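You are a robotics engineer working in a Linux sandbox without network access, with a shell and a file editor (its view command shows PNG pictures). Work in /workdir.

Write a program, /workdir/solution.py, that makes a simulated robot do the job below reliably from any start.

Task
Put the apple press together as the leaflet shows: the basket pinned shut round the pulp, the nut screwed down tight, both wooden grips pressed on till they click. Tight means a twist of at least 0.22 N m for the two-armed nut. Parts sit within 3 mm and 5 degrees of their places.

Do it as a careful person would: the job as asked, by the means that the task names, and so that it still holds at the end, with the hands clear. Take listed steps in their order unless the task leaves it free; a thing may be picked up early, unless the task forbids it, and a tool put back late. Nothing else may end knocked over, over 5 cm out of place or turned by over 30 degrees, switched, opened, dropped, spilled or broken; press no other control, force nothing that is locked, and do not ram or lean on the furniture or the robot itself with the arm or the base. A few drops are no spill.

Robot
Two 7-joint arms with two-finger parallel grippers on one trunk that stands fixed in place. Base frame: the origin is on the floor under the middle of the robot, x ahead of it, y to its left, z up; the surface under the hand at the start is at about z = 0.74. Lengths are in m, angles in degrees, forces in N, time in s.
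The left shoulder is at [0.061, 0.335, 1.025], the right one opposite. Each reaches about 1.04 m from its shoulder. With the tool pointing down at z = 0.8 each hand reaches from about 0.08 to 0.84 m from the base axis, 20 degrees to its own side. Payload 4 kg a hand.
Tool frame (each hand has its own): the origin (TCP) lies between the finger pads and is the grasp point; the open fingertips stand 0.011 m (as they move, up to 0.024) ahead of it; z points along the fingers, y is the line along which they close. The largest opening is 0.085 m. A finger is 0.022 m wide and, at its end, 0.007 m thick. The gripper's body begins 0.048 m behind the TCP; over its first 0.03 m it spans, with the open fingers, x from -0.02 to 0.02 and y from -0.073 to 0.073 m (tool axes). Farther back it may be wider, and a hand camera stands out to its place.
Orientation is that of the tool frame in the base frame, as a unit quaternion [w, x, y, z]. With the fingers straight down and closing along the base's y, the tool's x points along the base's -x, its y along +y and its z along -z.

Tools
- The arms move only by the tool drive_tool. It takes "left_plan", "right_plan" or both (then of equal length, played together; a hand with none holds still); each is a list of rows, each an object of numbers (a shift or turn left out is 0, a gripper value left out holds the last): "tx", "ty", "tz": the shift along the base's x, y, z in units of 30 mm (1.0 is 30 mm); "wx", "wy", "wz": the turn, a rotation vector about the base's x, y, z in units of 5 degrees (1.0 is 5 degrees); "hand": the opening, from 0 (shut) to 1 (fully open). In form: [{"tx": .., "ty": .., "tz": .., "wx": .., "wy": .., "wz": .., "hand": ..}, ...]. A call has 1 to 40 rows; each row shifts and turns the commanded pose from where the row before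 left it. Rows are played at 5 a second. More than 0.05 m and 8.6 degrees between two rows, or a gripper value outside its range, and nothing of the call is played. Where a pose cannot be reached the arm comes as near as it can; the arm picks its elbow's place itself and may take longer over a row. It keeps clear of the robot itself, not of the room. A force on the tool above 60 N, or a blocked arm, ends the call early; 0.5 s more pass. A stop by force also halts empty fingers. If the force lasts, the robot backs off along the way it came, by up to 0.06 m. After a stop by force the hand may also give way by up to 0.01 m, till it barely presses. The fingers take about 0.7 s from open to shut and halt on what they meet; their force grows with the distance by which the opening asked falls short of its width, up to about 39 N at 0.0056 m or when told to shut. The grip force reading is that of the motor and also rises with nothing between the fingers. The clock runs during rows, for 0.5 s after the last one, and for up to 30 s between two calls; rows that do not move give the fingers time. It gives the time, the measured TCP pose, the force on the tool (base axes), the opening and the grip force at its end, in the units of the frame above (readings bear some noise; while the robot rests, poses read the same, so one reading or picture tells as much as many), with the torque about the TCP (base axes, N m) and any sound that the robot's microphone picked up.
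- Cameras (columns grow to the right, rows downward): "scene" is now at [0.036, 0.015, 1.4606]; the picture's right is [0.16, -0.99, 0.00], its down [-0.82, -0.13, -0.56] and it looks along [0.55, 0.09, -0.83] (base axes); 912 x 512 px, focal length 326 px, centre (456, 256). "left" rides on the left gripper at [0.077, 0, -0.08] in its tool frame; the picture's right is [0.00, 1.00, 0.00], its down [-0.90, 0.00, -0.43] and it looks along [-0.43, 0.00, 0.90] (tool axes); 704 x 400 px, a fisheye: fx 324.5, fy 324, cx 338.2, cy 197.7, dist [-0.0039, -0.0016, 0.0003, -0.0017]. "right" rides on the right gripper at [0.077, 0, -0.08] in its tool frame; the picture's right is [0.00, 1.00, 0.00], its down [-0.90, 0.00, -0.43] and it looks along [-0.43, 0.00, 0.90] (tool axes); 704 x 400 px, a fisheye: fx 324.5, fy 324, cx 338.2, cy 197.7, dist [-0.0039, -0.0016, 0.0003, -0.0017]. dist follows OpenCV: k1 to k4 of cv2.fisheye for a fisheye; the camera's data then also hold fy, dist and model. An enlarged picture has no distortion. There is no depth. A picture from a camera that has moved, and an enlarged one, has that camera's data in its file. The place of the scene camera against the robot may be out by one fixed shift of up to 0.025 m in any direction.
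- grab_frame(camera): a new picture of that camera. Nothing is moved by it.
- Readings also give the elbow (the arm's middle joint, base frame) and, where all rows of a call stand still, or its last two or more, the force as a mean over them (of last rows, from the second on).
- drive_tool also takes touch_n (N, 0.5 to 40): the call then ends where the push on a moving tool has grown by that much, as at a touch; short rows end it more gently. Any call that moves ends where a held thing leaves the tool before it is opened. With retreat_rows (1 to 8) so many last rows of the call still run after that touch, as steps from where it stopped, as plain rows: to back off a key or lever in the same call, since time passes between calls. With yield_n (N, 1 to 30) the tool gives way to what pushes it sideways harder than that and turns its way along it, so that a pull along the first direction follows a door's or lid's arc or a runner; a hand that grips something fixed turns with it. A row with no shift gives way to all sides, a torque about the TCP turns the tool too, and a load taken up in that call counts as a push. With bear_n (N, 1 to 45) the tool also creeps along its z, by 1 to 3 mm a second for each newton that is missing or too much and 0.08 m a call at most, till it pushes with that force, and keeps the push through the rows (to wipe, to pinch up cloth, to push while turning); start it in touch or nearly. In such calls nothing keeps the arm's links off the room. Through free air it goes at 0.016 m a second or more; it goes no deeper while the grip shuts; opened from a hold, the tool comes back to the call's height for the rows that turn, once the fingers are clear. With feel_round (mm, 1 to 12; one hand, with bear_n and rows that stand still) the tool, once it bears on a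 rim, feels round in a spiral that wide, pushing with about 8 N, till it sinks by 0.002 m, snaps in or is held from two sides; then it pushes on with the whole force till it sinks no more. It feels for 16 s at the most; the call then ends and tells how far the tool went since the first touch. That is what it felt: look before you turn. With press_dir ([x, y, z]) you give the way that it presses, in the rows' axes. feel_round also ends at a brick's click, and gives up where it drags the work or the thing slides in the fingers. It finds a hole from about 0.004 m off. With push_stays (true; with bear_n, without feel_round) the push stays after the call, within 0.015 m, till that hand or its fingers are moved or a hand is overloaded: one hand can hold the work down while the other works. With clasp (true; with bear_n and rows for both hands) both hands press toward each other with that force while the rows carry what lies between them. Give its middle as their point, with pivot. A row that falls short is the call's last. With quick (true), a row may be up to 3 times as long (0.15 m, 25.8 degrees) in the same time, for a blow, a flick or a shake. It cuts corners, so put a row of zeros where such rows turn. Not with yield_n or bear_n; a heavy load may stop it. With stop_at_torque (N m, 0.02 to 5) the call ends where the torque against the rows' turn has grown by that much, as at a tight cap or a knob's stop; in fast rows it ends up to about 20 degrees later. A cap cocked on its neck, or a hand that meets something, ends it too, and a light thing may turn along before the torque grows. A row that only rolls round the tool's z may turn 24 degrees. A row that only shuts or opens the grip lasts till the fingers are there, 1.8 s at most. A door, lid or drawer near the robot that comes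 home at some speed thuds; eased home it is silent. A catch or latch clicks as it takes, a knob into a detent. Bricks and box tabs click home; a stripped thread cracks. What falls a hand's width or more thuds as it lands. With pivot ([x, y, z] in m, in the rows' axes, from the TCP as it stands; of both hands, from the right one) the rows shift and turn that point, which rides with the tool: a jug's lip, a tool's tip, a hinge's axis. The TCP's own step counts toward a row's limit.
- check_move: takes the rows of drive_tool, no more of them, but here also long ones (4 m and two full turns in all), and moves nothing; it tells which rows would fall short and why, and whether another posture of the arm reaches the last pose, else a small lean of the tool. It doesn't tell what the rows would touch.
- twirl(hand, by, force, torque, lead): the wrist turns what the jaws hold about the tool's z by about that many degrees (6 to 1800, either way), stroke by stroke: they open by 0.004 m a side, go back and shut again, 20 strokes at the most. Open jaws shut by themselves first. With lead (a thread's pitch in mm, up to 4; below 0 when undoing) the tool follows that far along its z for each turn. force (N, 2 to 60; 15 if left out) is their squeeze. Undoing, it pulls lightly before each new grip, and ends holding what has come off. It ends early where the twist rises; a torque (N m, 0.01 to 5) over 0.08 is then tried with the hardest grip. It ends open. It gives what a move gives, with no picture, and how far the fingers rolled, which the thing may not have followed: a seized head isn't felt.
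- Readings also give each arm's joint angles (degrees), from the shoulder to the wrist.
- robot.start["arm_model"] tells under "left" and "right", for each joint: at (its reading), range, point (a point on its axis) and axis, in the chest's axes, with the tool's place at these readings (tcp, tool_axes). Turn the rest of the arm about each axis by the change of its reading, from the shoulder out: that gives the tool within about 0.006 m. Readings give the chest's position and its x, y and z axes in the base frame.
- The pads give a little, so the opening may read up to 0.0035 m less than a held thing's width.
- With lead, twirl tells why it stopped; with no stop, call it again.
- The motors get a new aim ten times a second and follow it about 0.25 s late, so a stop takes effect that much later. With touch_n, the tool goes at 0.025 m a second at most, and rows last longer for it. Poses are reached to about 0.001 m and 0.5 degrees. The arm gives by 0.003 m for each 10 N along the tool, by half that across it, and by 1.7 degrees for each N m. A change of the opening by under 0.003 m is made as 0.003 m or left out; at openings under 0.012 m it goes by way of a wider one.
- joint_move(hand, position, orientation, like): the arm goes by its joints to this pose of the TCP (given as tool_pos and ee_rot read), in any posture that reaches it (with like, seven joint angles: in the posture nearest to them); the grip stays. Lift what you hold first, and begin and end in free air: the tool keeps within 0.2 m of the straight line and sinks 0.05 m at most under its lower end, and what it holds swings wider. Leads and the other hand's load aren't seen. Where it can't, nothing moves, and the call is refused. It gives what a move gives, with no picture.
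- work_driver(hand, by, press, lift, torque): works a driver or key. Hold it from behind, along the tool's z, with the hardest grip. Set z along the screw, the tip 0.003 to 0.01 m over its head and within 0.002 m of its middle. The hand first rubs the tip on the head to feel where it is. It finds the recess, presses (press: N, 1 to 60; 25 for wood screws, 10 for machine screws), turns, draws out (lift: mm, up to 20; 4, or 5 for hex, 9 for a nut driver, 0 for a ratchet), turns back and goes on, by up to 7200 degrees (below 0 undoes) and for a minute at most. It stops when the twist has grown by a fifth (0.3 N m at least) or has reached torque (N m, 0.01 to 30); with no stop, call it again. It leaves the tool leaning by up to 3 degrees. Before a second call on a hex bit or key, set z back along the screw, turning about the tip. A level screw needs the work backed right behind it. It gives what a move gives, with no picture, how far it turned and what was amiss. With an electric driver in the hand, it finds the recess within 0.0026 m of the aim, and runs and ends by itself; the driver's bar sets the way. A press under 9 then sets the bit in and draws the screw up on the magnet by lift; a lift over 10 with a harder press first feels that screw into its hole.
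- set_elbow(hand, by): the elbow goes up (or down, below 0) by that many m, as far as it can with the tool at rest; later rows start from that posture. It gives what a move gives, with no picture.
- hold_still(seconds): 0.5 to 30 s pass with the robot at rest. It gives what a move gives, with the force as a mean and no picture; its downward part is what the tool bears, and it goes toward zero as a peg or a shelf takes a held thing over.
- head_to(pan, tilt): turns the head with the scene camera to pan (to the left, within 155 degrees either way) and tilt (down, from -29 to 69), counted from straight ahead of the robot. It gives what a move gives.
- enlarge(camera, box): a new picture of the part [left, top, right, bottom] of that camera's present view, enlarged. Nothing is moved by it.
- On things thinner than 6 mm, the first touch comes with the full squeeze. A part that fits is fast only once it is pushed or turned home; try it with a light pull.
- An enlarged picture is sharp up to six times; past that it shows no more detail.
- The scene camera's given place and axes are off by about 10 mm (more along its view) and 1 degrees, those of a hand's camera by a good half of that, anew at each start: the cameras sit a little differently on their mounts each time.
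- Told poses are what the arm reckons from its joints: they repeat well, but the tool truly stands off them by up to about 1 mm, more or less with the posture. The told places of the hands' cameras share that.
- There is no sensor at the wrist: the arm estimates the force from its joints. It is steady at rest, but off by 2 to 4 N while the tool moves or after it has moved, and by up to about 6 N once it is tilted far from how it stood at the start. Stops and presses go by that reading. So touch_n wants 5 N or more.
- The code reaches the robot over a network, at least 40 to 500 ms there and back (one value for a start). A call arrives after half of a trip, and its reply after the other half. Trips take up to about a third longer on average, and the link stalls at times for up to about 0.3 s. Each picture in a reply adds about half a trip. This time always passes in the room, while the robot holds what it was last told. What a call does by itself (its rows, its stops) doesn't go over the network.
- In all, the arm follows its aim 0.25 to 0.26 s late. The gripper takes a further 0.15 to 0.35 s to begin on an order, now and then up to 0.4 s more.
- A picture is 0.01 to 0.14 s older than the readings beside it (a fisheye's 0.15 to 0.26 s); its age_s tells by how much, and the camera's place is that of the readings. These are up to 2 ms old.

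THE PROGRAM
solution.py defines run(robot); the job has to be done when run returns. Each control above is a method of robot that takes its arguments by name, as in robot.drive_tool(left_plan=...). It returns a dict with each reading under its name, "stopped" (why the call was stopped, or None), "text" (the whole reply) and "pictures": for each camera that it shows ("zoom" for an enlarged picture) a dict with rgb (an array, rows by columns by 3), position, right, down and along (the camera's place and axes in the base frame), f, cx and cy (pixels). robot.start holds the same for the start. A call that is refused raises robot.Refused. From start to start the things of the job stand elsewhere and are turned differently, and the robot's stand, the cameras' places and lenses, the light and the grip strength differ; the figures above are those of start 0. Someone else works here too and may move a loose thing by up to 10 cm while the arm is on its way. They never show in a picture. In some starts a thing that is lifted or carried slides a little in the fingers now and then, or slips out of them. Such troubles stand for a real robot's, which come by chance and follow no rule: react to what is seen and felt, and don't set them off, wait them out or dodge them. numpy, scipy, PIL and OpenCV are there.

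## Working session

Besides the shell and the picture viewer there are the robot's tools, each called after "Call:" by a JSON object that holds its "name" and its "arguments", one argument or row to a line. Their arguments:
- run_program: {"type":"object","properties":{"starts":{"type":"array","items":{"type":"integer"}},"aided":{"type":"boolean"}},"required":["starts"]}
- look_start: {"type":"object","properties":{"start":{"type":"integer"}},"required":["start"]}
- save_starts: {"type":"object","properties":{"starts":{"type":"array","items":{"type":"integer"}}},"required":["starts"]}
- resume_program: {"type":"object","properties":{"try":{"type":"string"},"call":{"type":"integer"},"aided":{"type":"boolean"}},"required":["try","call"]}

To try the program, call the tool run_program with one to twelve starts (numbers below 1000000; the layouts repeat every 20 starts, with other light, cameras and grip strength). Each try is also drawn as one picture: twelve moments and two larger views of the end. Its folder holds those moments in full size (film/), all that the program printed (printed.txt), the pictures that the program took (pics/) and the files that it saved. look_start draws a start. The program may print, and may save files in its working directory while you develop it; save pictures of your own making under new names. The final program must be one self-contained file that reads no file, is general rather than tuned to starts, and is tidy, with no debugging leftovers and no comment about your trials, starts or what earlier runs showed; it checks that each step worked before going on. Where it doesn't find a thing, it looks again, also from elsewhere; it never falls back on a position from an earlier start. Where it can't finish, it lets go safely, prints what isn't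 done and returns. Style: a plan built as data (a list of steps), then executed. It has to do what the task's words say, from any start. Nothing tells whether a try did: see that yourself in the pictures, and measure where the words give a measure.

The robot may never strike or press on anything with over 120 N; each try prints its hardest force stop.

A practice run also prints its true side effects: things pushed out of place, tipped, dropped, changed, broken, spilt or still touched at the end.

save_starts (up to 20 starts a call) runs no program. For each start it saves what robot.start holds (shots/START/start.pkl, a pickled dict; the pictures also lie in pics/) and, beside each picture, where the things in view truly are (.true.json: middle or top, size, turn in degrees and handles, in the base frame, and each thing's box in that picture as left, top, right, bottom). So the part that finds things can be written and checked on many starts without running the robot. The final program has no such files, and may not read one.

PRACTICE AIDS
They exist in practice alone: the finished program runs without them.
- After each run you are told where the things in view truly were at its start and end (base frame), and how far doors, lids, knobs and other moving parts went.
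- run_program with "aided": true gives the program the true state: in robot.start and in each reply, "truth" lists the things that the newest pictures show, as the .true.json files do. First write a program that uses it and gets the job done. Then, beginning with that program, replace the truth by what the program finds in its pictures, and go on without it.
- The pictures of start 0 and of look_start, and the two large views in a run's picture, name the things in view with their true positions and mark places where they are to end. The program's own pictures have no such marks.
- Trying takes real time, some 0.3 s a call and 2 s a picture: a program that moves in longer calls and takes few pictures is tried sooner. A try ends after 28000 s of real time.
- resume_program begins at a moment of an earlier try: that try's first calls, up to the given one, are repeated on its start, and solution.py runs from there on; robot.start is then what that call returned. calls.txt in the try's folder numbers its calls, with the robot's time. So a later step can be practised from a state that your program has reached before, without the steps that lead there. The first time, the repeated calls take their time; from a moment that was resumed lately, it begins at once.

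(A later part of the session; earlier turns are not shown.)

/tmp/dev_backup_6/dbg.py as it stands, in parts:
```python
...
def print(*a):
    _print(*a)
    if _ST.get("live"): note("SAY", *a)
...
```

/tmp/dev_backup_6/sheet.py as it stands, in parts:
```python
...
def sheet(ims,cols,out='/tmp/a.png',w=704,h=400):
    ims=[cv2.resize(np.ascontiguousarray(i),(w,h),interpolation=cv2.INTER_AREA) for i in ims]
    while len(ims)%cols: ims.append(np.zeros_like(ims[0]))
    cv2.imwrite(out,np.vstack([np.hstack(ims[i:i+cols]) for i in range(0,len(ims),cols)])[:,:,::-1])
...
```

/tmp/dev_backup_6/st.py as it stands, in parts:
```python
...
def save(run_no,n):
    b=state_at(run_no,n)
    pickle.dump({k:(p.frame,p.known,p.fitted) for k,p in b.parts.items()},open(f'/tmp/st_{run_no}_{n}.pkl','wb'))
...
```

Call:
{"name": "run_program", "arguments": {
  "starts": [169,170,171,172,173,174,175,176,177,178,179,180],
  "aided": false
}}

```text
start 169: the program ran to its end; ended at 876 s after 388 calls; force stops 0; side effects: none; picture: runs/043_start169/film.png
truly, at the start (base frame, m): iron press pan middle [0.479, 0.092, 0.83], turned -83.0 degrees; basket half with black eyes middle [0.601, 0.352, 0.783], turned -79.0 degrees; basket half with red eyes middle [0.4, 0.339, 0.783], turned 51.0 degrees; pressing disc middle [0.582, -0.123, 0.756], turned -91.0 degrees; thick steel washer middle [0.343, -0.214, 0.744], turned -110.0 degrees; brass-headed pin middle [0.372, 0.516, 0.771], turned -103.0 degrees; dark spacer block middle [0.39, -0.068, 0.747], turned -85.0 degrees; brass-headed pin middle [0.645, 0.509, 0.771], turned -74.0 degrees; dark spacer block middle [0.462, -0.159, 0.747], turned -106.0 degrees; two-armed nut middle [0.3, -0.022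, 0.76], turned -97.0 degrees; wooden grip middle [0.551, -0.229, 0.761], turned -121.0 degrees; wooden grip middle [0.548, -0.288, 0.761], turned -88.0 degrees; leaflet middle [0.771, 0.091, 0.873], turned -91.0 degrees
truly, at the end (base frame, m): iron press pan middle [0.479, 0.093, 0.83], turned -84.0 degrees; basket half with black eyes middle [0.521, 0.096, 0.813], turned -84.0 degrees; basket half with red eyes middle [0.465, 0.09, 0.813], turned 96.0 degrees; pressing disc middle [0.494, 0.095, 0.846], turned -82.0 degrees; thick steel washer middle [0.493, 0.094, 0.896], turned -87.0 degrees; brass-headed pin middle [0.485, 0.172, 0.838], turned 142.0 degrees; dark spacer block middle [0.493, 0.094, 0.884], turned -77.0 degrees; brass-headed pin middle [0.5, 0.013, 0.838], turned -170.0 degrees; dark spacer block middle [0.493, 0.094, 0.869], turned -100.0 degrees; two-armed nut middle [0.493, 0.094, 0.92], turned -160.0 degrees; wooden grip middle [0.542, 0.111, 0.941], turned -131.0 degrees; wooden grip middle [0.444, 0.077, 0.941], turned -47.0 degrees; pin holder middle [0.372, 0.516, 0.758], turned -103.0 degrees; pin holder middle [0.645, 0.508, 0.758], turned -74.0 degrees
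The press is put together.

start 170: the program ran to its end; ended at 920 s after 389 calls; force stops 0; side effects: none; picture: runs/043_start170/film.png
truly, at the start (base frame, m): iron press pan middle [0.419, 0.083, 0.83], turned -79.0 degrees; basket half with black eyes middle [0.524, 0.339, 0.783], turned -76.0 degrees; basket half with red eyes middle [0.349, 0.343, 0.783], turned 104.0 degrees; pressing disc middle [0.567, -0.133, 0.756], turned -85.0 degrees; thick steel washer middle [0.442, -0.257, 0.744], turned -96.0 degrees; brass-headed pin middle [0.412, 0.515, 0.771], turned -100.0 degrees; dark spacer block middle [0.449, -0.075, 0.747], turned -87.0 degrees; brass-headed pin middle [0.585, 0.509, 0.771], turned -78.0 degrees; dark spacer block middle [0.455, -0.158, 0.747], turned -96.0 degrees; two-armed nut middle [0.357, -0.145, 0.76], turned -127.0 degrees; wooden grip middle [0.588, -0.238, 0.761], turned -65.0 degrees; wooden grip middle [0.555, -0.332, 0.761], turned -118.0 degrees; leaflet middle [0.794, 0.006, 0.873], turned -92.0 degrees
truly, at the end (base frame, m): iron press pan middle [0.419, 0.083, 0.83], turned -79.0 degrees; basket half with black eyes middle [0.46, 0.09, 0.813], turned -79.0 degrees; basket half with red eyes middle [0.405, 0.079, 0.813], turned 101.0 degrees; pressing disc middle [0.433, 0.085, 0.846], turned -71.0 degrees; thick steel washer middle [0.433, 0.086, 0.896], turned -54.0 degrees; brass-headed pin middle [0.417, 0.162, 0.838], turned 151.0 degrees; dark spacer block middle [0.433, 0.085, 0.884], turned -104.0 degrees; brass-headed pin middle [0.448, 0.006, 0.838], turned -175.0 degrees; dark spacer block middle [0.433, 0.086, 0.869], turned -84.0 degrees; two-armed nut middle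 [0.433, 0.085, 0.92], turned -152.0 degrees; wooden grip middle [0.387, 0.061, 0.941], turned -22.0 degrees; wooden grip middle [0.479, 0.11, 0.941], turned -122.0 degrees; pin holder middle [0.412, 0.515, 0.758], turned -100.0 degrees; pin holder middle [0.585, 0.509, 0.758], turned -78.0 degrees
The press is put together.

start 171: the program ran to its end; ended at 984 s after 451 calls; force stops 0; side effects: none; picture: runs/043_start171/film.png
truly, at the start (base frame, m): iron press pan middle [0.436, 0.118, 0.83], turned -79.0 degrees; basket half with black eyes middle [0.582, 0.336, 0.783], turned -103.0 degrees; basket half with red eyes middle [0.458, 0.346, 0.783], turned 85.0 degrees; pressing disc middle [0.569, -0.135, 0.756], turned -99.0 degrees; thick steel washer middle [0.445, -0.23, 0.744], turned -90.0 degrees; brass-headed pin middle [0.355, 0.468, 0.771], turned -115.0 degrees; dark spacer block middle [0.459, -0.049, 0.747], turned -88.0 degrees; brass-headed pin middle [0.638, 0.489, 0.771], turned -88.0 degrees; dark spacer block middle [0.459, -0.123, 0.747], turned -84.0 degrees; two-armed nut middle [0.36, -0.114, 0.76], turned -90.0 degrees; wooden grip middle [0.676, -0.177, 0.761], turned -129.0 degrees; wooden grip middle [0.59, -0.247, 0.761], turned -94.0 degrees; leaflet middle [0.785, 0.088, 0.873], turned -100.0 degrees
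truly, at the end (base frame, m): iron press pan middle [0.436, 0.118, 0.83], turned -79.0 degrees; basket half with black eyes middle [0.476, 0.126, 0.813], turned -79.0 degrees; basket half with red eyes middle [0.421, 0.115, 0.813], turned 101.0 degrees; pressing disc middle [0.449, 0.12, 0.846], turned 22.0 degrees; thick steel washer middle [0.449, 0.121, 0.896], turned -52.0 degrees; brass-headed pin middle [0.465, 0.042, 0.838], turned 122.0 degrees; dark spacer block middle [0.449, 0.121, 0.884], turned -88.0 degrees; brass-headed pin middle [0.433, 0.2, 0.838], turned 126.0 degrees; dark spacer block middle [0.449, 0.12, 0.869], turned -75.0 degrees; two-armed nut middle [0.449, 0.121, 0.92], turned -154.0 degrees; wooden grip middle [0.402, 0.098, 0.941], turned -72.0 degrees; wooden grip middle [0.496, 0.144, 0.941], turned -80.0 degrees; pin holder middle [0.355, 0.468, 0.758], turned -115.0 degrees; pin holder middle [0.638, 0.489, 0.758], turned -88.0 degrees
Setback: the second pin slipped out of the fingers.
Setback: the nut slipped out of the fingers.
The press is put together.

start 172: the program ran to its end; ended at 998 s after 415 calls; force stops 0; side effects: none; picture: runs/043_start172/film.png
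truly, at the start (base frame, m): iron press pan middle [0.45, 0.098, 0.83], turned -91.0 degrees; basket half with black eyes middle [0.65, 0.336, 0.783], turned -64.0 degrees; basket half with red eyes middle [0.338, 0.332, 0.783], turned 88.0 degrees; pressing disc middle [0.552, -0.118, 0.756], turned -98.0 degrees; thick steel washer middle [0.383, -0.207, 0.744], turned -56.0 degrees; brass-headed pin middle [0.532, 0.386, 0.771], turned -84.0 degrees; dark spacer block middle [0.381, -0.04, 0.747], turned -86.0 degrees; brass-headed pin middle [0.67, 0.489, 0.771], turned -83.0 degrees; dark spacer block middle [0.444, -0.127, 0.747], turned -85.0 degrees; two-armed nut middle [0.305, -0.1, 0.76], turned -76.0 degrees; wooden grip middle [0.531, -0.237, 0.761], turned -86.0 degrees; wooden grip middle [0.554, -0.33, 0.761], turned -53.0 degrees; leaflet middle [0.742, -0.013, 0.873], turned -86.0 degrees; pin holder middle [0.532, 0.386, 0.758], turned -84.0 degrees
truly, at the end (base frame, m): iron press pan middle [0.449, 0.099, 0.83], turned -94.0 degrees; basket half with black eyes middle [0.49, 0.096, 0.813], turned -94.0 degrees; basket half with red eyes middle [0.434, 0.1, 0.813], turned 86.0 degrees; pressing disc middle [0.462, 0.098, 0.846], turned -95.0 degrees; thick steel washer middle [0.462, 0.099, 0.896], turned -30.0 degrees; brass-headed pin middle [0.456, 0.018, 0.838], turned 180.0 degrees; dark spacer block middle [0.462, 0.099, 0.884], turned -56.0 degrees; brass-headed pin middle [0.467, 0.178, 0.838], turned 178.0 degrees; dark spacer block middle [0.463, 0.099, 0.869], turned -77.0 degrees; two-armed nut middle [0.462, 0.098, 0.92], turned -169.0 degrees; wooden grip middle [0.513, 0.108, 0.941], turned -103.0 degrees; wooden grip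 middle [0.411, 0.088, 0.941], turned -23.0 degrees; pin holder middle [0.532, 0.386, 0.758], turned -84.0 degrees
The press is put together.

start 173: the program ran to its end; ended at 997 s after 430 calls; force stops 0; side effects: none; picture: runs/043_start173/film.png
truly, at the start (base frame, m): iron press pan middle [0.53, 0.088, 0.83], turned -94.0 degrees; basket half with black eyes middle [0.539, 0.343, 0.783], turned -113.0 degrees; basket half with red eyes middle [0.379, 0.351, 0.783], turned 86.0 degrees; pressing disc middle [0.561, -0.104, 0.756], turned -84.0 degrees; thick steel washer middle [0.4, -0.211, 0.744], turned -88.0 degrees; brass-headed pin middle [0.469, 0.515, 0.771], turned -118.0 degrees; dark spacer block middle [0.362, -0.021, 0.747], turned -100.0 degrees; brass-headed pin middle [0.656, 0.501, 0.771], turned -84.0 degrees; dark spacer block middle [0.399, -0.124, 0.747], turned -95.0 degrees; two-armed nut middle [0.325, -0.138, 0.76], turned -92.0 degrees; wooden grip middle [0.606, -0.236, 0.761], turned -76.0 degrees; wooden grip middle [0.653, -0.238, 0.761], turned -101.0 degrees; leaflet middle [0.787, 0.089, 0.873], turned -98.0 degrees; pin holder middle [0.469, 0.515, 0.758], turned -118.0 degrees; pin holder middle [0.656, 0.501, 0.758], turned -84.0 degrees
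truly, at the end (base frame, m): iron press pan middle [0.53, 0.089, 0.83], turned -94.0 degrees; basket half with black eyes middle [0.572, 0.085, 0.813], turned -94.0 degrees; basket half with red eyes middle [0.516, 0.089, 0.813], turned 86.0 degrees; pressing disc middle [0.543, 0.087, 0.846], turned -159.0 degrees; thick steel washer middle [0.545, 0.088, 0.896], turned -66.0 degrees; brass-headed pin middle [0.539, 0.007, 0.838], turned 121.0 degrees; dark spacer block middle [0.545, 0.088, 0.884], turned -83.0 degrees; brass-headed pin middle [0.549, 0.167, 0.838], turned 164.0 degrees; dark spacer block middle [0.544, 0.088, 0.869], turned -51.0 degrees; two-armed nut middle [0.544, 0.088, 0.92], turned -137.0 degrees; wooden grip middle [0.506, 0.052, 0.941], turned -32.0 degrees; wooden grip middle [0.582, 0.123, 0.941], turned -62.0 degrees; pin holder middle [0.469, 0.514, 0.758], turned -118.0 degrees; pin holder middle [0.656, 0.501, 0.758], turned -84.0 degrees
Setback: the black-eyed half isn't where it was.
Setback: the black-eyed half slipped out of the fingers.
The press is put together.

start 174: the program ran to its end; ended at 878 s after 398 calls; force stops 0; side effects: none; picture: runs/043_start174/film.png
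truly, at the start (base frame, m): iron press pan middle [0.491, 0.072, 0.83], turned -95.0 degrees; basket half with black eyes middle [0.606, 0.346, 0.783], turned -72.0 degrees; basket half with red eyes middle [0.365, 0.347, 0.783], turned 90.0 degrees; pressing disc middle [0.57, -0.136, 0.756], turned -82.0 degrees; thick steel washer middle [0.464, -0.28, 0.744], turned -53.0 degrees; brass-headed pin middle [0.458, 0.375, 0.771], turned -71.0 degrees; dark spacer block middle [0.437, -0.077, 0.747], turned -98.0 degrees; brass-headed pin middle [0.475, 0.515, 0.771], turned -76.0 degrees; dark spacer block middle [0.447, -0.175, 0.747], turned -88.0 degrees; two-armed nut middle [0.333, -0.114, 0.76], turned -99.0 degrees; wooden grip middle [0.53, -0.228, 0.761], turned -110.0 degrees; wooden grip middle [0.636, -0.31, 0.761], turned -112.0 degrees; pin holder middle [0.458, 0.375, 0.758], turned -71.0 degrees
truly, at the end (base frame, m): iron press pan middle [0.491, 0.073, 0.83], turned -97.0 degrees; basket half with black eyes middle [0.533, 0.067, 0.813], turned -97.0 degrees; basket half with red eyes middle [0.477, 0.075, 0.813], turned 83.0 degrees; pressing disc middle [0.506, 0.072, 0.846], turned -74.0 degrees; thick steel washer middle [0.505, 0.072, 0.896], turned -28.0 degrees; brass-headed pin middle [0.495, -0.008, 0.838], turned -172.0 degrees; dark spacer block middle [0.505, 0.071, 0.869], turned -156.0 degrees; brass-headed pin middle [0.514, 0.15, 0.838], turned 164.0 degrees; dark spacer block middle [0.504, 0.071, 0.884], turned -65.0 degrees; two-armed nut middle [0.505, 0.071, 0.92], turned 170.0 degrees; wooden grip middle [0.453, 0.08, 0.941], turned -77.0 degrees; wooden grip middle [0.556, 0.063, 0.941], turned -102.0 degrees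; pin holder middle [0.475, 0.515, 0.758], turned -76.0 degrees; pin holder middle [0.458, 0.375, 0.758], turned -71.0 degrees
Setback: the first spacer isn't where it was.
The press is put together.

start 175: the program ran to its end; ended at 1015 s after 407 calls; force stops 0; side effects: none; picture: runs/043_start175/film.png
truly, at the start (base frame, m): iron press pan middle [0.476, 0.099, 0.83], turned -117.0 degrees; basket half with black eyes middle [0.547, 0.337, 0.783], turned -81.0 degrees; basket half with red eyes middle [0.345, 0.354, 0.783], turned 89.0 degrees; pressing disc middle [0.604, -0.111, 0.756], turned -98.0 degrees; thick steel washer middle [0.371, -0.138, 0.744], turned -90.0 degrees; brass-headed pin middle [0.357, 0.516, 0.771], turned -73.0 degrees; dark spacer block middle [0.451, -0.081, 0.747], turned -83.0 degrees; brass-headed pin middle [0.448, 0.446, 0.771], turned -104.0 degrees; dark spacer block middle [0.476, -0.191, 0.747], turned -71.0 degrees; two-armed nut middle [0.294, -0.027, 0.76], turned -86.0 degrees; wooden grip middle [0.48, -0.269, 0.761], turned -121.0 degrees; wooden grip middle [0.632, -0.267, 0.761], turned -99.0 degrees; pin holder middle [0.448, 0.446, 0.758], turned -104.0 degrees; leaflet middle [0.804, 0.217, 0.873], turned -81.0 degrees; pin holder middle [0.357, 0.516, 0.758], turned -73.0 degrees
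truly, at the end (base frame, m): iron press pan middle [0.478, 0.099, 0.83], turned -120.0 degrees; basket half with black eyes middle [0.514, 0.079, 0.813], turned -120.0 degrees; basket half with red eyes middle [0.465, 0.107, 0.813], turned 60.0 degrees; pressing disc middle [0.49, 0.093, 0.846], turned -93.0 degrees; thick steel washer middle [0.49, 0.093, 0.896], turned -89.0 degrees; brass-headed pin middle [0.529, 0.163, 0.838], turned -59.0 degrees; dark spacer block middle [0.49, 0.093, 0.884], turned -61.0 degrees; brass-headed pin middle [0.45, 0.023, 0.838], turned 138.0 degrees; dark spacer block middle [0.49, 0.092, 0.869], turned -64.0 degrees; two-armed nut middle [0.489, 0.093, 0.92], turned -152.0 degrees; wooden grip middle [0.443, 0.068, 0.941], turned -84.0 degrees; wooden grip middle [0.535, 0.117, 0.941], turned -89.0 degrees; pin holder middle [0.357, 0.516, 0.758], turned -73.0 degrees; pin holder middle [0.448, 0.446, 0.758], turned -104.0 degrees
The press is put together.

start 176: the program ran to its end; ended at 1184 s after 435 calls; force stops 0; side effects: none; picture: runs/043_start176/film.png
truly, at the start (base frame, m): iron press pan middle [0.507, 0.12, 0.83], turned -92.0 degrees; basket half with black eyes middle [0.538, 0.331, 0.783], turned -96.0 degrees; basket half with red eyes middle [0.395, 0.342, 0.783], turned 76.0 degrees; pressing disc middle [0.567, -0.126, 0.756], turned -88.0 degrees; thick steel washer middle [0.374, -0.199, 0.744], turned -98.0 degrees; brass-headed pin middle [0.459, 0.506, 0.771], turned -101.0 degrees; dark spacer block middle [0.415, -0.023, 0.747], turned -119.0 degrees; brass-headed pin middle [0.592, 0.52, 0.771], turned -128.0 degrees; dark spacer block middle [0.45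, -0.196, 0.747], turned -117.0 degrees; two-armed nut middle [0.302, -0.022, 0.76], turned -96.0 degrees; wooden grip middle [0.595, -0.23, 0.761], turned -114.0 degrees; wooden grip middle [0.584, -0.292, 0.761], turned -107.0 degrees; pin holder middle [0.459, 0.506, 0.758], turned -101.0 degrees; pin holder middle [0.592, 0.52, 0.758], turned -128.0 degrees
truly, at the end (base frame, m): iron press pan middle [0.507, 0.122, 0.83], turned -97.0 degrees; basket half with black eyes middle [0.548, 0.116, 0.813], turned -97.0 degrees; basket half with red eyes middle [0.492, 0.123, 0.813], turned 83.0 degrees; pressing disc middle [0.52, 0.119, 0.846], turned 16.0 degrees; thick steel washer middle [0.522, 0.12, 0.896], turned -60.0 degrees; brass-headed pin middle [0.51, 0.04, 0.838], turned 142.0 degrees; dark spacer block middle [0.521, 0.12, 0.884], turned -39.0 degrees; brass-headed pin middle [0.529, 0.198, 0.838], turned 113.0 degrees; dark spacer block middle [0.52, 0.121, 0.869], turned -64.0 degrees; two-armed nut middle [0.521, 0.12, 0.92], turned -70.0 degrees; wooden grip middle [0.538, 0.071, 0.941], turned -130.0 degrees; wooden grip middle [0.503, 0.169, 0.941], turned -22.0 degrees; pin holder middle [0.459, 0.506, 0.758], turned -101.0 degrees; pin holder middle [0.592, 0.52, 0.758], turned -128.0 degrees
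Setback: the fingers missed the second spacer.
Setback: the second spacer isn't where it was.
The press is put together.

start 177: the program ran to its end; ended at 976 s after 391 calls; force stops 0; side effects: none; picture: runs/043_start177/film.png
truly, at the start (base frame, m): iron press pan middle [0.499, 0.123, 0.83], turned -93.0 degrees; basket half with black eyes middle [0.513, 0.347, 0.783], turned -83.0 degrees; basket half with red eyes middle [0.397, 0.347, 0.783], turned 91.0 degrees; pressing disc middle [0.555, -0.107, 0.756], turned -94.0 degrees; thick steel washer middle [0.337, -0.234, 0.744], turned -107.0 degrees; brass-headed pin middle [0.42, 0.515, 0.771], turned -98.0 degrees; dark spacer block middle [0.421, -0.047, 0.747], turned -89.0 degrees; brass-headed pin middle [0.545, 0.513, 0.771], turned -67.0 degrees; dark spacer block middle [0.405, -0.176, 0.747], turned -93.0 degrees; two-armed nut middle [0.289, -0.016, 0.76], turned -88.0 degrees; wooden grip middle [0.526, -0.204, 0.761], turned -90.0 degrees; wooden grip middle [0.499, -0.279, 0.761], turned -124.0 degrees; leaflet middle [0.782, 0.195, 0.873], turned -105.0 degrees; pin holder middle [0.545, 0.513, 0.758], turned -67.0 degrees; pin holder middle [0.42, 0.515, 0.758], turned -98.0 degrees
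truly, at the end (base frame, m): iron press pan middle [0.499, 0.124, 0.83], turned -94.0 degrees; basket half with black eyes middle [0.54, 0.12, 0.813], turned -94.0 degrees; basket half with red eyes middle [0.484, 0.124, 0.813], turned 86.0 degrees; pressing disc middle [0.512, 0.122, 0.846], turned -109.0 degrees; thick steel washer middle [0.513, 0.123, 0.896], turned -66.0 degrees; brass-headed pin middle [0.518, 0.201, 0.838], turned 134.0 degrees; dark spacer block middle [0.512, 0.123, 0.869], turned -57.0 degrees; brass-headed pin middle [0.506, 0.042, 0.838], turned 179.0 degrees; dark spacer block middle [0.512, 0.123, 0.884], turned -110.0 degrees; two-armed nut middle [0.512, 0.123, 0.92], turned -50.0 degrees; wooden grip middle [0.479, 0.163, 0.941], turned -101.0 degrees; wooden grip middle [0.546, 0.083, 0.941], turned -26.0 degrees; pin holder middle [0.42, 0.515, 0.758], turned -98.0 degrees; pin holder middle [0.545, 0.513, 0.758], turned -67.0 degrees
The press is put together.

start 178: the program ran to its end; ended at 1010 s after 412 calls; force stops 0; side effects: none; picture: runs/043_start178/film.png
truly, at the start (base frame, m): iron press pan middle [0.486, 0.102, 0.83], turned -69.0 degrees; basket half with black eyes middle [0.532, 0.351, 0.783], turned -91.0 degrees; basket half with red eyes middle [0.412, 0.336, 0.783], turned 90.0 degrees; pressing disc middle [0.573, -0.122, 0.756], turned -92.0 degrees; thick steel washer middle [0.502, -0.227, 0.744], turned -98.0 degrees; brass-headed pin middle [0.351, 0.511, 0.771], turned -93.0 degrees; dark spacer block middle [0.451, -0.067, 0.747], turned -83.0 degrees; brass-headed pin middle [0.671, 0.397, 0.771], turned -74.0 degrees; dark spacer block middle [0.402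, -0.169, 0.747], turned -99.0 degrees; two-armed nut middle [0.318, -0.115, 0.76], turned -95.0 degrees; wooden grip middle [0.647, -0.242, 0.761], turned -64.0 degrees; wooden grip middle [0.42, -0.247, 0.761], turned -78.0 degrees; pin holder middle [0.671, 0.397, 0.758], turned -74.0 degrees; leaflet middle [0.786, 0.065, 0.873], turned -79.0 degrees; pin holder middle [0.351, 0.511, 0.758], turned -93.0 degrees
truly, at the end (base frame, m): iron press pan middle [0.486, 0.102, 0.83], turned -69.0 degrees; basket half with black eyes middle [0.525, 0.116, 0.813], turned -70.0 degrees; basket half with red eyes middle [0.472, 0.096, 0.813], turned 111.0 degrees; pressing disc middle [0.499, 0.107, 0.846], turned 21.0 degrees; thick steel washer middle [0.498, 0.106, 0.896], turned -88.0 degrees; brass-headed pin middle [0.471, 0.18, 0.838], turned 157.0 degrees; dark spacer block middle [0.499, 0.107, 0.869], turned -89.0 degrees; brass-headed pin middle [0.527, 0.031, 0.838], turned -158.0 degrees; dark spacer block middle [0.499, 0.108, 0.884], turned -106.0 degrees; two-armed nut middle [0.499, 0.107, 0.92], turned -174.0 degrees; wooden grip middle [0.551, 0.112, 0.941], turned -34.0 degrees; wooden grip middle [0.447, 0.102, 0.941], turned -42.0 degrees; pin holder middle [0.35, 0.51, 0.758], turned -93.0 degrees
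Setback: the fingers missed the second spacer.
The press is put together.

start 179: the program ran to its end; ended at 1000 s after 409 calls; force stops 0; side effects: none; picture: runs/043_start179/film.png
truly, at the start (base frame, m): iron press pan middle [0.475, 0.084, 0.83], turned -85.0 degrees; basket half with black eyes middle [0.518, 0.328, 0.783], turned -101.0 degrees; basket half with red eyes middle [0.393, 0.345, 0.783], turned 83.0 degrees; pressing disc middle [0.555, -0.097, 0.756], turned -96.0 degrees; thick steel washer middle [0.414, -0.27, 0.744], turned -105.0 degrees; brass-headed pin middle [0.448, 0.492, 0.771], turned -95.0 degrees; dark spacer block middle [0.375, -0.095, 0.747], turned -105.0 degrees; brass-headed pin middle [0.646, 0.476, 0.771], turned -106.0 degrees; dark spacer block middle [0.41, -0.175, 0.747], turned -69.0 degrees; two-armed nut middle [0.304, -0.116, 0.76], turned -87.0 degrees; wooden grip middle [0.655, -0.217, 0.761], turned -62.0 degrees; wooden grip middle [0.543, -0.207, 0.761], turned -64.0 degrees; leaflet middle [0.764, 0.217, 0.873], turned -91.0 degrees
truly, at the end (base frame, m): iron press pan middle [0.475, 0.084, 0.83], turned -85.0 degrees; basket half with black eyes middle [0.517, 0.087, 0.813], turned -85.0 degrees; basket half with red eyes middle [0.46, 0.082, 0.813], turned 95.0 degrees; pressing disc middle [0.489, 0.084, 0.846], turned -100.0 degrees; thick steel washer middle [0.49, 0.085, 0.896], turned -69.0 degrees; brass-headed pin middle [0.495, 0.004, 0.838], turned 155.0 degrees; dark spacer block middle [0.489, 0.085, 0.884], turned -112.0 degrees; brass-headed pin middle [0.482, 0.164, 0.838], turned 150.0 degrees; dark spacer block middle [0.489, 0.084, 0.869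], turned -65.0 degrees; two-armed nut middle [0.488, 0.085, 0.92], turned -172.0 degrees; wooden grip middle [0.437, 0.077, 0.941], turned -10.0 degrees; wooden grip middle [0.54, 0.092, 0.941], turned -90.0 degrees; pin holder middle [0.448, 0.492, 0.758], turned -95.0 degrees; pin holder middle [0.646, 0.476, 0.758], turned -106.0 degrees
Setback: the fingers missed the black-eyed half.
The press is put together.

start 180: the program ran to its end; ended at 936 s after 413 calls; force stops 0; side effects: none; picture: runs/043_start180/film.png
truly, at the start (base frame, m): iron press pan middle [0.515, 0.115, 0.83], turned -103.0 degrees; basket half with black eyes middle [0.586, 0.345, 0.783], turned -56.0 degrees; basket half with red eyes middle [0.391, 0.338, 0.783], turned 71.0 degrees; pressing disc middle [0.608, -0.074, 0.756], turned -81.0 degrees; thick steel washer middle [0.383, -0.198, 0.744], turned -112.0 degrees; brass-headed pin middle [0.452, 0.5, 0.771], turned -84.0 degrees; dark spacer block middle [0.406, -0.069, 0.747], turned -63.0 degrees; brass-headed pin middle [0.598, 0.518, 0.771], turned -84.0 degrees; dark spacer block middle [0.491, -0.094, 0.747], turned -72.0 degrees; two-armed nut middle [0.326, -0.141, 0.76], turned -93.0 degrees; wooden grip middle [0.477, -0.251, 0.761], turned -78.0 degrees; wooden grip middle [0.673, -0.283, 0.761], turned -125.0 degrees; leaflet middle [0.799, 0.113, 0.873], turned -95.0 degrees
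truly, at the end (base frame, m): iron press pan middle [0.515, 0.115, 0.83], turned -103.0 degrees; basket half with black eyes middle [0.556, 0.106, 0.813], turned -103.0 degrees; basket half with red eyes middle [0.501, 0.119, 0.813], turned 77.0 degrees; pressing disc middle [0.529, 0.112, 0.846], turned -54.0 degrees; thick steel washer middle [0.529, 0.112, 0.896], turned -91.0 degrees; brass-headed pin middle [0.51, 0.034, 0.838], turned 155.0 degrees; dark spacer block middle [0.528, 0.112, 0.884], turned -43.0 degrees; brass-headed pin middle [0.546, 0.19, 0.838], turned -38.0 degrees; dark spacer block middle [0.529, 0.112, 0.869], turned -49.0 degrees; two-armed nut middle [0.529, 0.112, 0.92], turned -55.0 degrees; wooden grip middle [0.499, 0.154, 0.941], turned -106.0 degrees; wooden grip middle [0.559, 0.069, 0.941], turned -99.0 degrees; pin holder middle [0.452, 0.5, 0.758], turned -84.0 degrees; pin holder middle [0.598, 0.518, 0.758], turned -84.0 degrees
Setback: the washer slipped out of the fingers.
The press is put together.
```

Call:
{"name": "run_program", "arguments": {
  "starts": [181,182,183,184,185,186,187,188],
  "aided": false
}}

```text
start 181: the program ran to its end; ended at 950 s after 420 calls; force stops 0; side effects: none; picture: runs/044_start181/film.png
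truly, at the start (base frame, m): iron press pan middle [0.433, 0.087, 0.83], turned -92.0 degrees; basket half with black eyes middle [0.586, 0.322, 0.783], turned -106.0 degrees; basket half with red eyes middle [0.359, 0.367, 0.783], turned 106.0 degrees; pressing disc middle [0.591, -0.087, 0.756], turned -90.0 degrees; thick steel washer middle [0.411, -0.263, 0.744], turned -121.0 degrees; brass-headed pin middle [0.47, 0.403, 0.771], turned -105.0 degrees; dark spacer block middle [0.454, -0.056, 0.747], turned -81.0 degrees; brass-headed pin middle [0.445, 0.514, 0.771], turned -105.0 degrees; dark spacer block middle [0.396, -0.136, 0.747], turned -78.0 degrees; two-armed nut middle [0.314, -0.128, 0.76], turned -82.0 degrees; wooden grip middle [0.649, -0.19, 0.761], turned -107.0 degrees; wooden grip middle [0.476, -0.255, 0.761], turned -65.0 degrees; pin holder middle [0.47, 0.403, 0.758], turned -105.0 degrees; leaflet middle [0.811, 0.093, 0.873], turned -76.0 degrees; pin holder middle [0.445, 0.514, 0.758], turned -105.0 degrees
truly, at the end (base frame, m): iron press pan middle [0.433, 0.087, 0.83], turned -93.0 degrees; basket half with black eyes middle [0.474, 0.085, 0.813], turned -92.0 degrees; basket half with red eyes middle [0.418, 0.088, 0.813], turned 87.0 degrees; pressing disc middle [0.448, 0.087, 0.846], turned -70.0 degrees; thick steel washer middle [0.447, 0.086, 0.896], turned -85.0 degrees; brass-headed pin middle [0.442, 0.006, 0.838], turned 150.0 degrees; dark spacer block middle [0.447, 0.086, 0.869], turned -167.0 degrees; brass-headed pin middle [0.449, 0.166, 0.838], turned 134.0 degrees; dark spacer block middle [0.447, 0.086, 0.884], turned -93.0 degrees; two-armed nut middle [0.446, 0.087, 0.92], turned -166.0 degrees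; wooden grip middle [0.497, 0.099, 0.941], turned 76.0 degrees; wooden grip middle [0.396, 0.074, 0.941], turned -17.0 degrees; pin holder middle [0.445, 0.514, 0.758], turned -105.0 degrees; pin holder middle [0.47, 0.403, 0.758], turned -105.0 degrees
Setback: the fingers missed the second spacer.
Setback: the second grip slipped out of the fingers.
The press is put together.

start 182: the program ran to its end; ended at 952 s after 396 calls; force stops 0; side effects: none; picture: runs/044_start182/film.png
truly, at the start (base frame, m): iron press pan middle [0.419, 0.096, 0.83], turned -65.0 degrees; basket half with black eyes middle [0.553, 0.342, 0.783], turned -84.0 degrees; basket half with red eyes middle [0.44, 0.334, 0.783], turned 87.0 degrees; pressing disc middle [0.547, -0.102, 0.756], turned -87.0 degrees; thick steel washer middle [0.396, -0.259, 0.744], turned -102.0 degrees; brass-headed pin middle [0.455, 0.513, 0.771], turned -96.0 degrees; dark spacer block middle [0.45, -0.07, 0.747], turned -90.0 degrees; brass-headed pin middle [0.675, 0.402, 0.771], turned -99.0 degrees; dark spacer block middle [0.449, -0.168, 0.747], turned -97.0 degrees; two-armed nut middle [0.369, -0.123, 0.76], turned -110.0 degrees; wooden grip middle [0.622, -0.225, 0.761], turned -78.0 degrees; wooden grip middle [0.667, -0.278, 0.761], turned -53.0 degrees; leaflet middle [0.739, 0.125, 0.873], turned -91.0 degrees
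truly, at the end (base frame, m): iron press pan middle [0.419, 0.097, 0.83], turned -66.0 degrees; basket half with black eyes middle [0.458, 0.112, 0.813], turned -66.0 degrees; basket half with red eyes middle [0.406, 0.089, 0.813], turned 113.0 degrees; pressing disc middle [0.431, 0.102, 0.846], turned -87.0 degrees; thick steel washer middle [0.432, 0.102, 0.896], turned -63.0 degrees; brass-headed pin middle [0.4, 0.173, 0.838], turned 173.0 degrees; dark spacer block middle [0.431, 0.103, 0.884], turned -94.0 degrees; brass-headed pin middle [0.464, 0.027, 0.838], turned -177.0 degrees; dark spacer block middle [0.432, 0.103, 0.869], turned -75.0 degrees; two-armed nut middle [0.431, 0.102, 0.92], turned -157.0 degrees; wooden grip middle [0.384, 0.082, 0.941], turned -49.0 degrees; wooden grip middle [0.479, 0.123, 0.941], turned 0.0 degrees; pin holder middle [0.455, 0.513, 0.758], turned -96.0 degrees
The press is put together.

start 183: the program ran to its end; ended at 1099 s after 445 calls; force stops 0; side effects: none; picture: runs/044_start183/film.png
truly, at the start (base frame, m): iron press pan middle [0.537, 0.101, 0.83], turned -106.0 degrees; basket half with black eyes middle [0.517, 0.34, 0.783], turned -91.0 degrees; basket half with red eyes middle [0.352, 0.274, 0.783], turned 87.0 degrees; pressing disc middle [0.62, -0.103, 0.756], turned -109.0 degrees; thick steel washer middle [0.47, -0.239, 0.744], turned -57.0 degrees; brass-headed pin middle [0.412, 0.478, 0.771], turned -53.0 degrees; dark spacer block middle [0.489, -0.062, 0.747], turned -72.0 degrees; brass-headed pin middle [0.627, 0.366, 0.771], turned -85.0 degrees; dark spacer block middle [0.405, -0.107, 0.747], turned -68.0 degrees; two-armed nut middle [0.329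, -0.134, 0.76], turned -93.0 degrees; wooden grip middle [0.54, -0.207, 0.761], turned -107.0 degrees; wooden grip middle [0.492, -0.167, 0.761], turned -54.0 degrees; pin holder middle [0.627, 0.366, 0.758], turned -85.0 degrees; pin holder middle [0.412, 0.478, 0.758], turned -53.0 degrees
truly, at the end (base frame, m): iron press pan middle [0.537, 0.101, 0.83], turned -107.0 degrees; basket half with black eyes middle [0.577, 0.089, 0.813], turned -107.0 degrees; basket half with red eyes middle [0.523, 0.105, 0.813], turned 73.0 degrees; pressing disc middle [0.551, 0.097, 0.846], turned -92.0 degrees; thick steel washer middle [0.55, 0.097, 0.896], turned -73.0 degrees; brass-headed pin middle [0.527, 0.02, 0.838], turned 176.0 degrees; dark spacer block middle [0.55, 0.097, 0.869], turned -38.0 degrees; brass-headed pin middle [0.572, 0.174, 0.838], turned -34.0 degrees; dark spacer block middle [0.551, 0.097, 0.884], turned -54.0 degrees; two-armed nut middle [0.55, 0.097, 0.92], turned -61.0 degrees; wooden grip middle [0.525, 0.143, 0.941], turned -120.0 degrees; wooden grip middle [0.575, 0.051, 0.941], turned 22.0 degrees; pin holder middle [0.412, 0.478, 0.758], turned -53.0 degrees
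Setback: the washer slipped out of the fingers.
The press is put together.

start 184: the program ran to its end; ended at 895 s after 390 calls; force stops 0; side effects: none; picture: runs/044_start184/film.png
truly, at the start (base frame, m): iron press pan middle [0.517, 0.098, 0.83], turned -109.0 degrees; basket half with black eyes middle [0.655, 0.327, 0.783], turned -76.0 degrees; basket half with red eyes middle [0.474, 0.347, 0.783], turned 98.0 degrees; pressing disc middle [0.599, -0.111, 0.756], turned -85.0 degrees; thick steel washer middle [0.44, -0.236, 0.744], turned -82.0 degrees; brass-headed pin middle [0.35, 0.441, 0.771], turned -117.0 degrees; dark spacer block middle [0.334, -0.027, 0.747], turned -86.0 degrees; brass-headed pin middle [0.502, 0.508, 0.771], turned -120.0 degrees; dark spacer block middle [0.456, -0.162, 0.747], turned -67.0 degrees; two-armed nut middle [0.369, -0.157, 0.76], turned -109.0 degrees; wooden grip middle [0.534, -0.236, 0.761], turned -101.0 degrees; wooden grip middle [0.537, -0.308, 0.761], turned -97.0 degrees; pin holder middle [0.35, 0.441, 0.758], turned -117.0 degrees
truly, at the end (base frame, m): iron press pan middle [0.517, 0.098, 0.83], turned -112.0 degrees; basket half with black eyes middle [0.555, 0.083, 0.813], turned -112.0 degrees; basket half with red eyes middle [0.504, 0.104, 0.813], turned 68.0 degrees; pressing disc middle [0.53, 0.092, 0.846], turned -75.0 degrees; thick steel washer middle [0.53, 0.092, 0.896], turned -43.0 degrees; brass-headed pin middle [0.559, 0.168, 0.838], turned -82.0 degrees; dark spacer block middle [0.53, 0.094, 0.884], turned -73.0 degrees; brass-headed pin middle [0.5, 0.019, 0.838], turned 98.0 degrees; dark spacer block middle [0.53, 0.092, 0.869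], turned -42.0 degrees; two-armed nut middle [0.53, 0.093, 0.92], turned 142.0 degrees; wooden grip middle [0.489, 0.125, 0.941], turned -113.0 degrees; wooden grip middle [0.571, 0.061, 0.941], turned -121.0 degrees; pin holder middle [0.502, 0.508, 0.758], turned -120.0 degrees; pin holder middle [0.35, 0.441, 0.758], turned -117.0 degrees
The press is put together.

start 185: the program ran to its end; ended at 961 s after 430 calls; force stops 0; side effects: none; picture: runs/044_start185/film.png
truly, at the start (base frame, m): iron press pan middle [0.508, 0.085, 0.83], turned -86.0 degrees; basket half with black eyes middle [0.58, 0.302, 0.783], turned -101.0 degrees; basket half with red eyes middle [0.381, 0.332, 0.783], turned 61.0 degrees; pressing disc middle [0.543, -0.143, 0.756], turned -90.0 degrees; thick steel washer middle [0.425, -0.266, 0.744], turned -86.0 degrees; brass-headed pin middle [0.369, 0.473, 0.771], turned -77.0 degrees; dark spacer block middle [0.442, -0.062, 0.747], turned -101.0 degrees; brass-headed pin middle [0.553, 0.504, 0.771], turned -109.0 degrees; dark spacer block middle [0.398, -0.149, 0.747], turned -76.0 degrees; two-armed nut middle [0.302, -0.066, 0.76], turned -99.0 degrees; wooden grip middle [0.667, -0.198, 0.761], turned -85.0 degrees; wooden grip middle [0.476, -0.243, 0.761], turned -122.0 degrees
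truly, at the end (base frame, m): iron press pan middle [0.509, 0.086, 0.83], turned -89.0 degrees; basket half with black eyes middle [0.55, 0.087, 0.813], turned -89.0 degrees; basket half with red eyes middle [0.493, 0.086, 0.813], turned 91.0 degrees; pressing disc middle [0.522, 0.087, 0.846], turned 20.0 degrees; thick steel washer middle [0.522, 0.087, 0.896], turned -54.0 degrees; brass-headed pin middle [0.52, 0.166, 0.838], turned 169.0 degrees; dark spacer block middle [0.522, 0.086, 0.869], turned -148.0 degrees; brass-headed pin middle [0.523, 0.006, 0.838], turned 141.0 degrees; dark spacer block middle [0.522, 0.087, 0.884], turned -58.0 degrees; two-armed nut middle [0.522, 0.086, 0.92], turned -150.0 degrees; wooden grip middle [0.477, 0.06, 0.941], turned -47.0 degrees; wooden grip middle [0.567, 0.112, 0.941], turned -150.0 degrees; pin holder middle [0.369, 0.473, 0.758], turned -78.0 degrees; pin holder middle [0.553, 0.504, 0.758], turned -109.0 degrees
Setback: the first spacer isn't where it was.
Setback: the first spacer slipped out of the fingers.
The press is put together.

start 186: the program ran to its end; ended at 1002 s after 443 calls; force stops 0; side effects: none; picture: runs/044_start186/film.png
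truly, at the start (base frame, m): iron press pan middle [0.444, 0.064, 0.83], turned -88.0 degrees; basket half with black eyes middle [0.567, 0.305, 0.783], turned -93.0 degrees; basket half with red eyes middle [0.341, 0.278, 0.783], turned 85.0 degrees; pressing disc middle [0.569, -0.128, 0.756], turned -109.0 degrees; thick steel washer middle [0.436, -0.219, 0.744], turned -108.0 degrees; brass-headed pin middle [0.485, 0.428, 0.771], turned -89.0 degrees; dark spacer block middle [0.44, -0.073, 0.747], turned -97.0 degrees; brass-headed pin middle [0.417, 0.5, 0.771], turned -104.0 degrees; dark spacer block middle [0.433, -0.149, 0.747], turned -101.0 degrees; two-armed nut middle [0.359, -0.168, 0.76], turned -85.0 degrees; wooden grip middle [0.589, -0.26, 0.761], turned -118.0 degrees; wooden grip middle [0.497, -0.303, 0.761], turned -111.0 degrees; pin holder middle [0.485, 0.428, 0.758], turned -89.0 degrees
truly, at the end (base frame, m): iron press pan middle [0.444, 0.064, 0.83], turned -88.0 degrees; basket half with black eyes middle [0.485, 0.065, 0.813], turned -88.0 degrees; basket half with red eyes middle [0.429, 0.064, 0.813], turned 92.0 degrees; pressing disc middle [0.458, 0.064, 0.846], turned 18.0 degrees; thick steel washer middle [0.457, 0.065, 0.896], turned -132.0 degrees; brass-headed pin middle [0.459, -0.015, 0.838], turned 164.0 degrees; dark spacer block middle [0.458, 0.064, 0.884], turned -46.0 degrees; brass-headed pin middle [0.455, 0.144, 0.838], turned 136.0 degrees; dark spacer block middle [0.458, 0.064, 0.869], turned -84.0 degrees; two-armed nut middle [0.457, 0.064, 0.92], turned -160.0 degrees; wooden grip middle [0.506, 0.082, 0.941], turned -117.0 degrees; wooden grip middle [0.409, 0.046, 0.941], turned -84.0 degrees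; pin holder middle [0.417, 0.501, 0.758], turned -104.0 degrees; pin holder middle [0.484, 0.428, 0.758], turned -89.0 degrees
Setback: the washer slipped out of the fingers.
The press is put together.

start 187: the program ran to its end; ended at 973 s after 400 calls; force stops 0; side effects: none; picture: runs/044_start187/film.png
truly, at the start (base frame, m): iron press pan middle [0.505, 0.102, 0.83], turned -98.0 degrees; basket half with black eyes middle [0.589, 0.314, 0.783], turned -96.0 degrees; basket half with red eyes middle [0.377, 0.33, 0.783], turned 108.0 degrees; pressing disc middle [0.608, -0.125, 0.756], turned -102.0 degrees; thick steel washer middle [0.408, -0.234, 0.744], turned -82.0 degrees; brass-headed pin middle [0.398, 0.482, 0.771], turned -104.0 degrees; dark spacer block middle [0.474, -0.043, 0.747], turned -91.0 degrees; brass-headed pin middle [0.568, 0.529, 0.771], turned -74.0 degrees; dark spacer block middle [0.459, -0.152, 0.747], turned -86.0 degrees; two-armed nut middle [0.341, -0.096, 0.76], turned -87.0 degrees; wooden grip middle [0.485, -0.283, 0.761], turned -79.0 degrees; wooden grip middle [0.627, -0.272, 0.761], turned -128.0 degrees; leaflet middle [0.773, 0.173, 0.873], turned -84.0 degrees; pin holder middle [0.398, 0.482, 0.758], turned -104.0 degrees
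truly, at the end (base frame, m): iron press pan middle [0.506, 0.102, 0.83], turned -98.0 degrees; basket half with black eyes middle [0.546, 0.095, 0.813], turned -98.0 degrees; basket half with red eyes middle [0.491, 0.103, 0.813], turned 82.0 degrees; pressing disc middle [0.519, 0.1, 0.846], turned -97.0 degrees; thick steel washer middle [0.519, 0.1, 0.896], turned -61.0 degrees; brass-headed pin middle [0.529, 0.178, 0.838], turned 134.0 degrees; dark spacer block middle [0.519, 0.1, 0.884], turned -34.0 degrees; brass-headed pin middle [0.507, 0.02, 0.838], turned 157.0 degrees; dark spacer block middle [0.519, 0.1, 0.869], turned -76.0 degrees; two-armed nut middle [0.519, 0.1, 0.92], turned -167.0 degrees; wooden grip middle [0.57, 0.112, 0.941], turned -112.0 degrees; wooden grip middle [0.468, 0.088, 0.941], turned -94.0 degrees; pin holder middle [0.398, 0.482, 0.758], turned -104.0 degrees; pin holder middle [0.568, 0.529, 0.758], turned -74.0 degrees
The press is put together.

start 188: the program ran to its end; ended at 967 s after 442 calls; force stops 0; side effects: none; picture: runs/044_start188/film.png
truly, at the start (base frame, m): iron press pan middle [0.47, 0.122, 0.83], turned -91.0 degrees; basket half with black eyes middle [0.591, 0.351, 0.783], turned -86.0 degrees; basket half with red eyes middle [0.372, 0.319, 0.783], turned 95.0 degrees; pressing disc middle [0.545, -0.09, 0.756], turned -88.0 degrees; thick steel washer middle [0.419, -0.211, 0.744], turned -90.0 degrees; brass-headed pin middle [0.465, 0.526, 0.771], turned -121.0 degrees; dark spacer block middle [0.415, -0.062, 0.747], turned -74.0 degrees; brass-headed pin middle [0.553, 0.511, 0.771], turned -111.0 degrees; dark spacer block middle [0.435, -0.149,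 0.747], turned -92.0 degrees; two-armed nut middle [0.293, -0.126, 0.76], turned -88.0 degrees; wooden grip middle [0.485, -0.275, 0.761], turned -105.0 degrees; wooden grip middle [0.548, -0.21, 0.761], turned -72.0 degrees; pin holder middle [0.553, 0.511, 0.758], turned -111.0 degrees; pin holder middle [0.465, 0.526, 0.758], turned -121.0 degrees; leaflet middle [0.772, -0.008, 0.873], turned -106.0 degrees
truly, at the end (base frame, m): iron press pan middle [0.47, 0.123, 0.83], turned -94.0 degrees; basket half with black eyes middle [0.512, 0.12, 0.813], turned -93.0 degrees; basket half with red eyes middle [0.455, 0.124, 0.813], turned 86.0 degrees; pressing disc middle [0.485, 0.123, 0.846], turned -86.0 degrees; thick steel washer middle [0.484, 0.123, 0.896], turned -75.0 degrees; brass-headed pin middle [0.489, 0.201, 0.838], turned 117.0 degrees; dark spacer block middle [0.484, 0.123, 0.884], turned -56.0 degrees; brass-headed pin middle [0.478, 0.042, 0.838], turned 136.0 degrees; dark spacer block middle [0.484, 0.122, 0.869], turned -80.0 degrees; two-armed nut middle [0.484, 0.122, 0.92], turned -156.0 degrees; wooden grip middle [0.531, 0.143, 0.941], turned -130.0 degrees; wooden grip middle [0.436, 0.101, 0.941], turned -40.0 degrees; pin holder middle [0.465, 0.526, 0.758], turned -121.0 degrees; pin holder middle [0.553, 0.511, 0.758], turned -111.0 degrees
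Setback: the washer slipped out of the fingers.
Setback: the nut slipped out of the fingers.
The press is put together.
```

```bash
cd /workdir/runs; python - <<'E'
import glob,collections
# a nudge shows as: drive, enlarge, enlarge, drive, drive, enlarge ; count runs of them in the last two placements
import re
for tag in (('041','042'),('043','044')):
    C=collections.Counter()
    for d in sorted(sum((glob.glob(t+'_start*') for t in tag),[])):
        s=''.join('e' if 'enlarge' in l else 'd' for l in open(d+'/calls.txt'))
        m=[len(re.findall('ee',x.group())) for x in re.finditer(r'(?:deed{2,3}e)+(?=ddd)',s)]
        if not d.endswith('164'): C.update(m[-2:])
    print(tag,sorted(C.items()))
E
```

```text
('041', '042') [(1, 39), (2, 5), (3, 1), (4, 1)]
('043', '044') [(1, 35), (2, 3), (3, 1), (6, 1)]
```

```bash
cd /workdir; python - <<'E'
import glob
from PIL import Image, ImageDraw
ds=sorted(glob.glob('runs/043_start*')+glob.glob('runs/044_start*'))
W=300; sheet=Image.new('RGB',(5*W,4*W))
for i,d in enumerate(ds):
    im=Image.open(sorted(glob.glob(d+'/film/*.png'))[-1]).convert('RGB'); w,h=im.size
    c=im.crop((int(w*.37),int(h*.22),int(w*.37+h*.48),int(h*.70))).resize((W,W),Image.LANCZOS)
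    ImageDraw.Draw(c).text((4,4),d[-3:],fill=(255,255,0)); sheet.paste(c,(i%5*W,i//5*W))
sheet.save('/tmp/ends20.png')
E
md5sum solution.py runs/043_start169/solution.py runs/044_start188/solution.py; sed -n 1,32p solution.py; grep -n "open(\|pickle\|truth\|np.load\|imread\|sleep\|print(" solution.py; grep -n -i "start [0-9]\|trial\|earlier run\|debug\|todo" solution.py; cat runs/04[34]_start*/printed.txt | sed 's/the [a-z-]* *[a-z-]* \(slipped\|isn.t\)/X \1/; s/missed the.*/missed X/' | sort | uniq -c; grep -l slipped runs/04[34]_start*/printed.txt | wc -l
```

```text
65c7fc4bfe6c923e42d32bc73eec6bc8  solution.py
65c7fc4bfe6c923e42d32bc73eec6bc8  runs/043_start169/solution.py
65c7fc4bfe6c923e42d32bc73eec6bc8  runs/044_start188/solution.py
"""Puts the apple press together as its leaflet shows.

Every part is known by its shape and colours. The hand cameras find the parts by these models, on
the table, in the fingers and on the press. PLAN, at the end of the file, lists the leaflet's steps.
Lengths are in m and angles in degrees, unless a name or a comment says otherwise.
"""
from contextlib import suppress
from copy import copy
from dataclasses import dataclass
from functools import cache
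from itertools import combinations, pairwise

import cv2
import numpy as np
from scipy.spatial import cKDTree
from scipy.spatial.transform import Rotation

MM = 0.001
TABLE = 0.74
X, Y, Z = np.eye(3)


# ---------------------------------------------------------------------------------------- poses

def pose(place=(0, 0, 0), turn=(0, 0, 0)):
    """A 4 x 4 pose from a place and a rotation vector."""
    result = np.eye(4)
    result[:3, :3] = Rotation.from_rotvec(np.asarray(turn, float), degrees=True).as_matrix()
    result[:3, 3] = place
    return result


1456:            print(f"Setback: {trouble}.")
1465:    print("Not done: " + "; ".join(title for title, _, _ in steps) + "." if steps else "The press is put together.")
      4 Setback: X isn't where it was.
     10 Setback: X slipped out of the fingers.
      4 Setback: the fingers missed X
     20 The press is put together.
8
```

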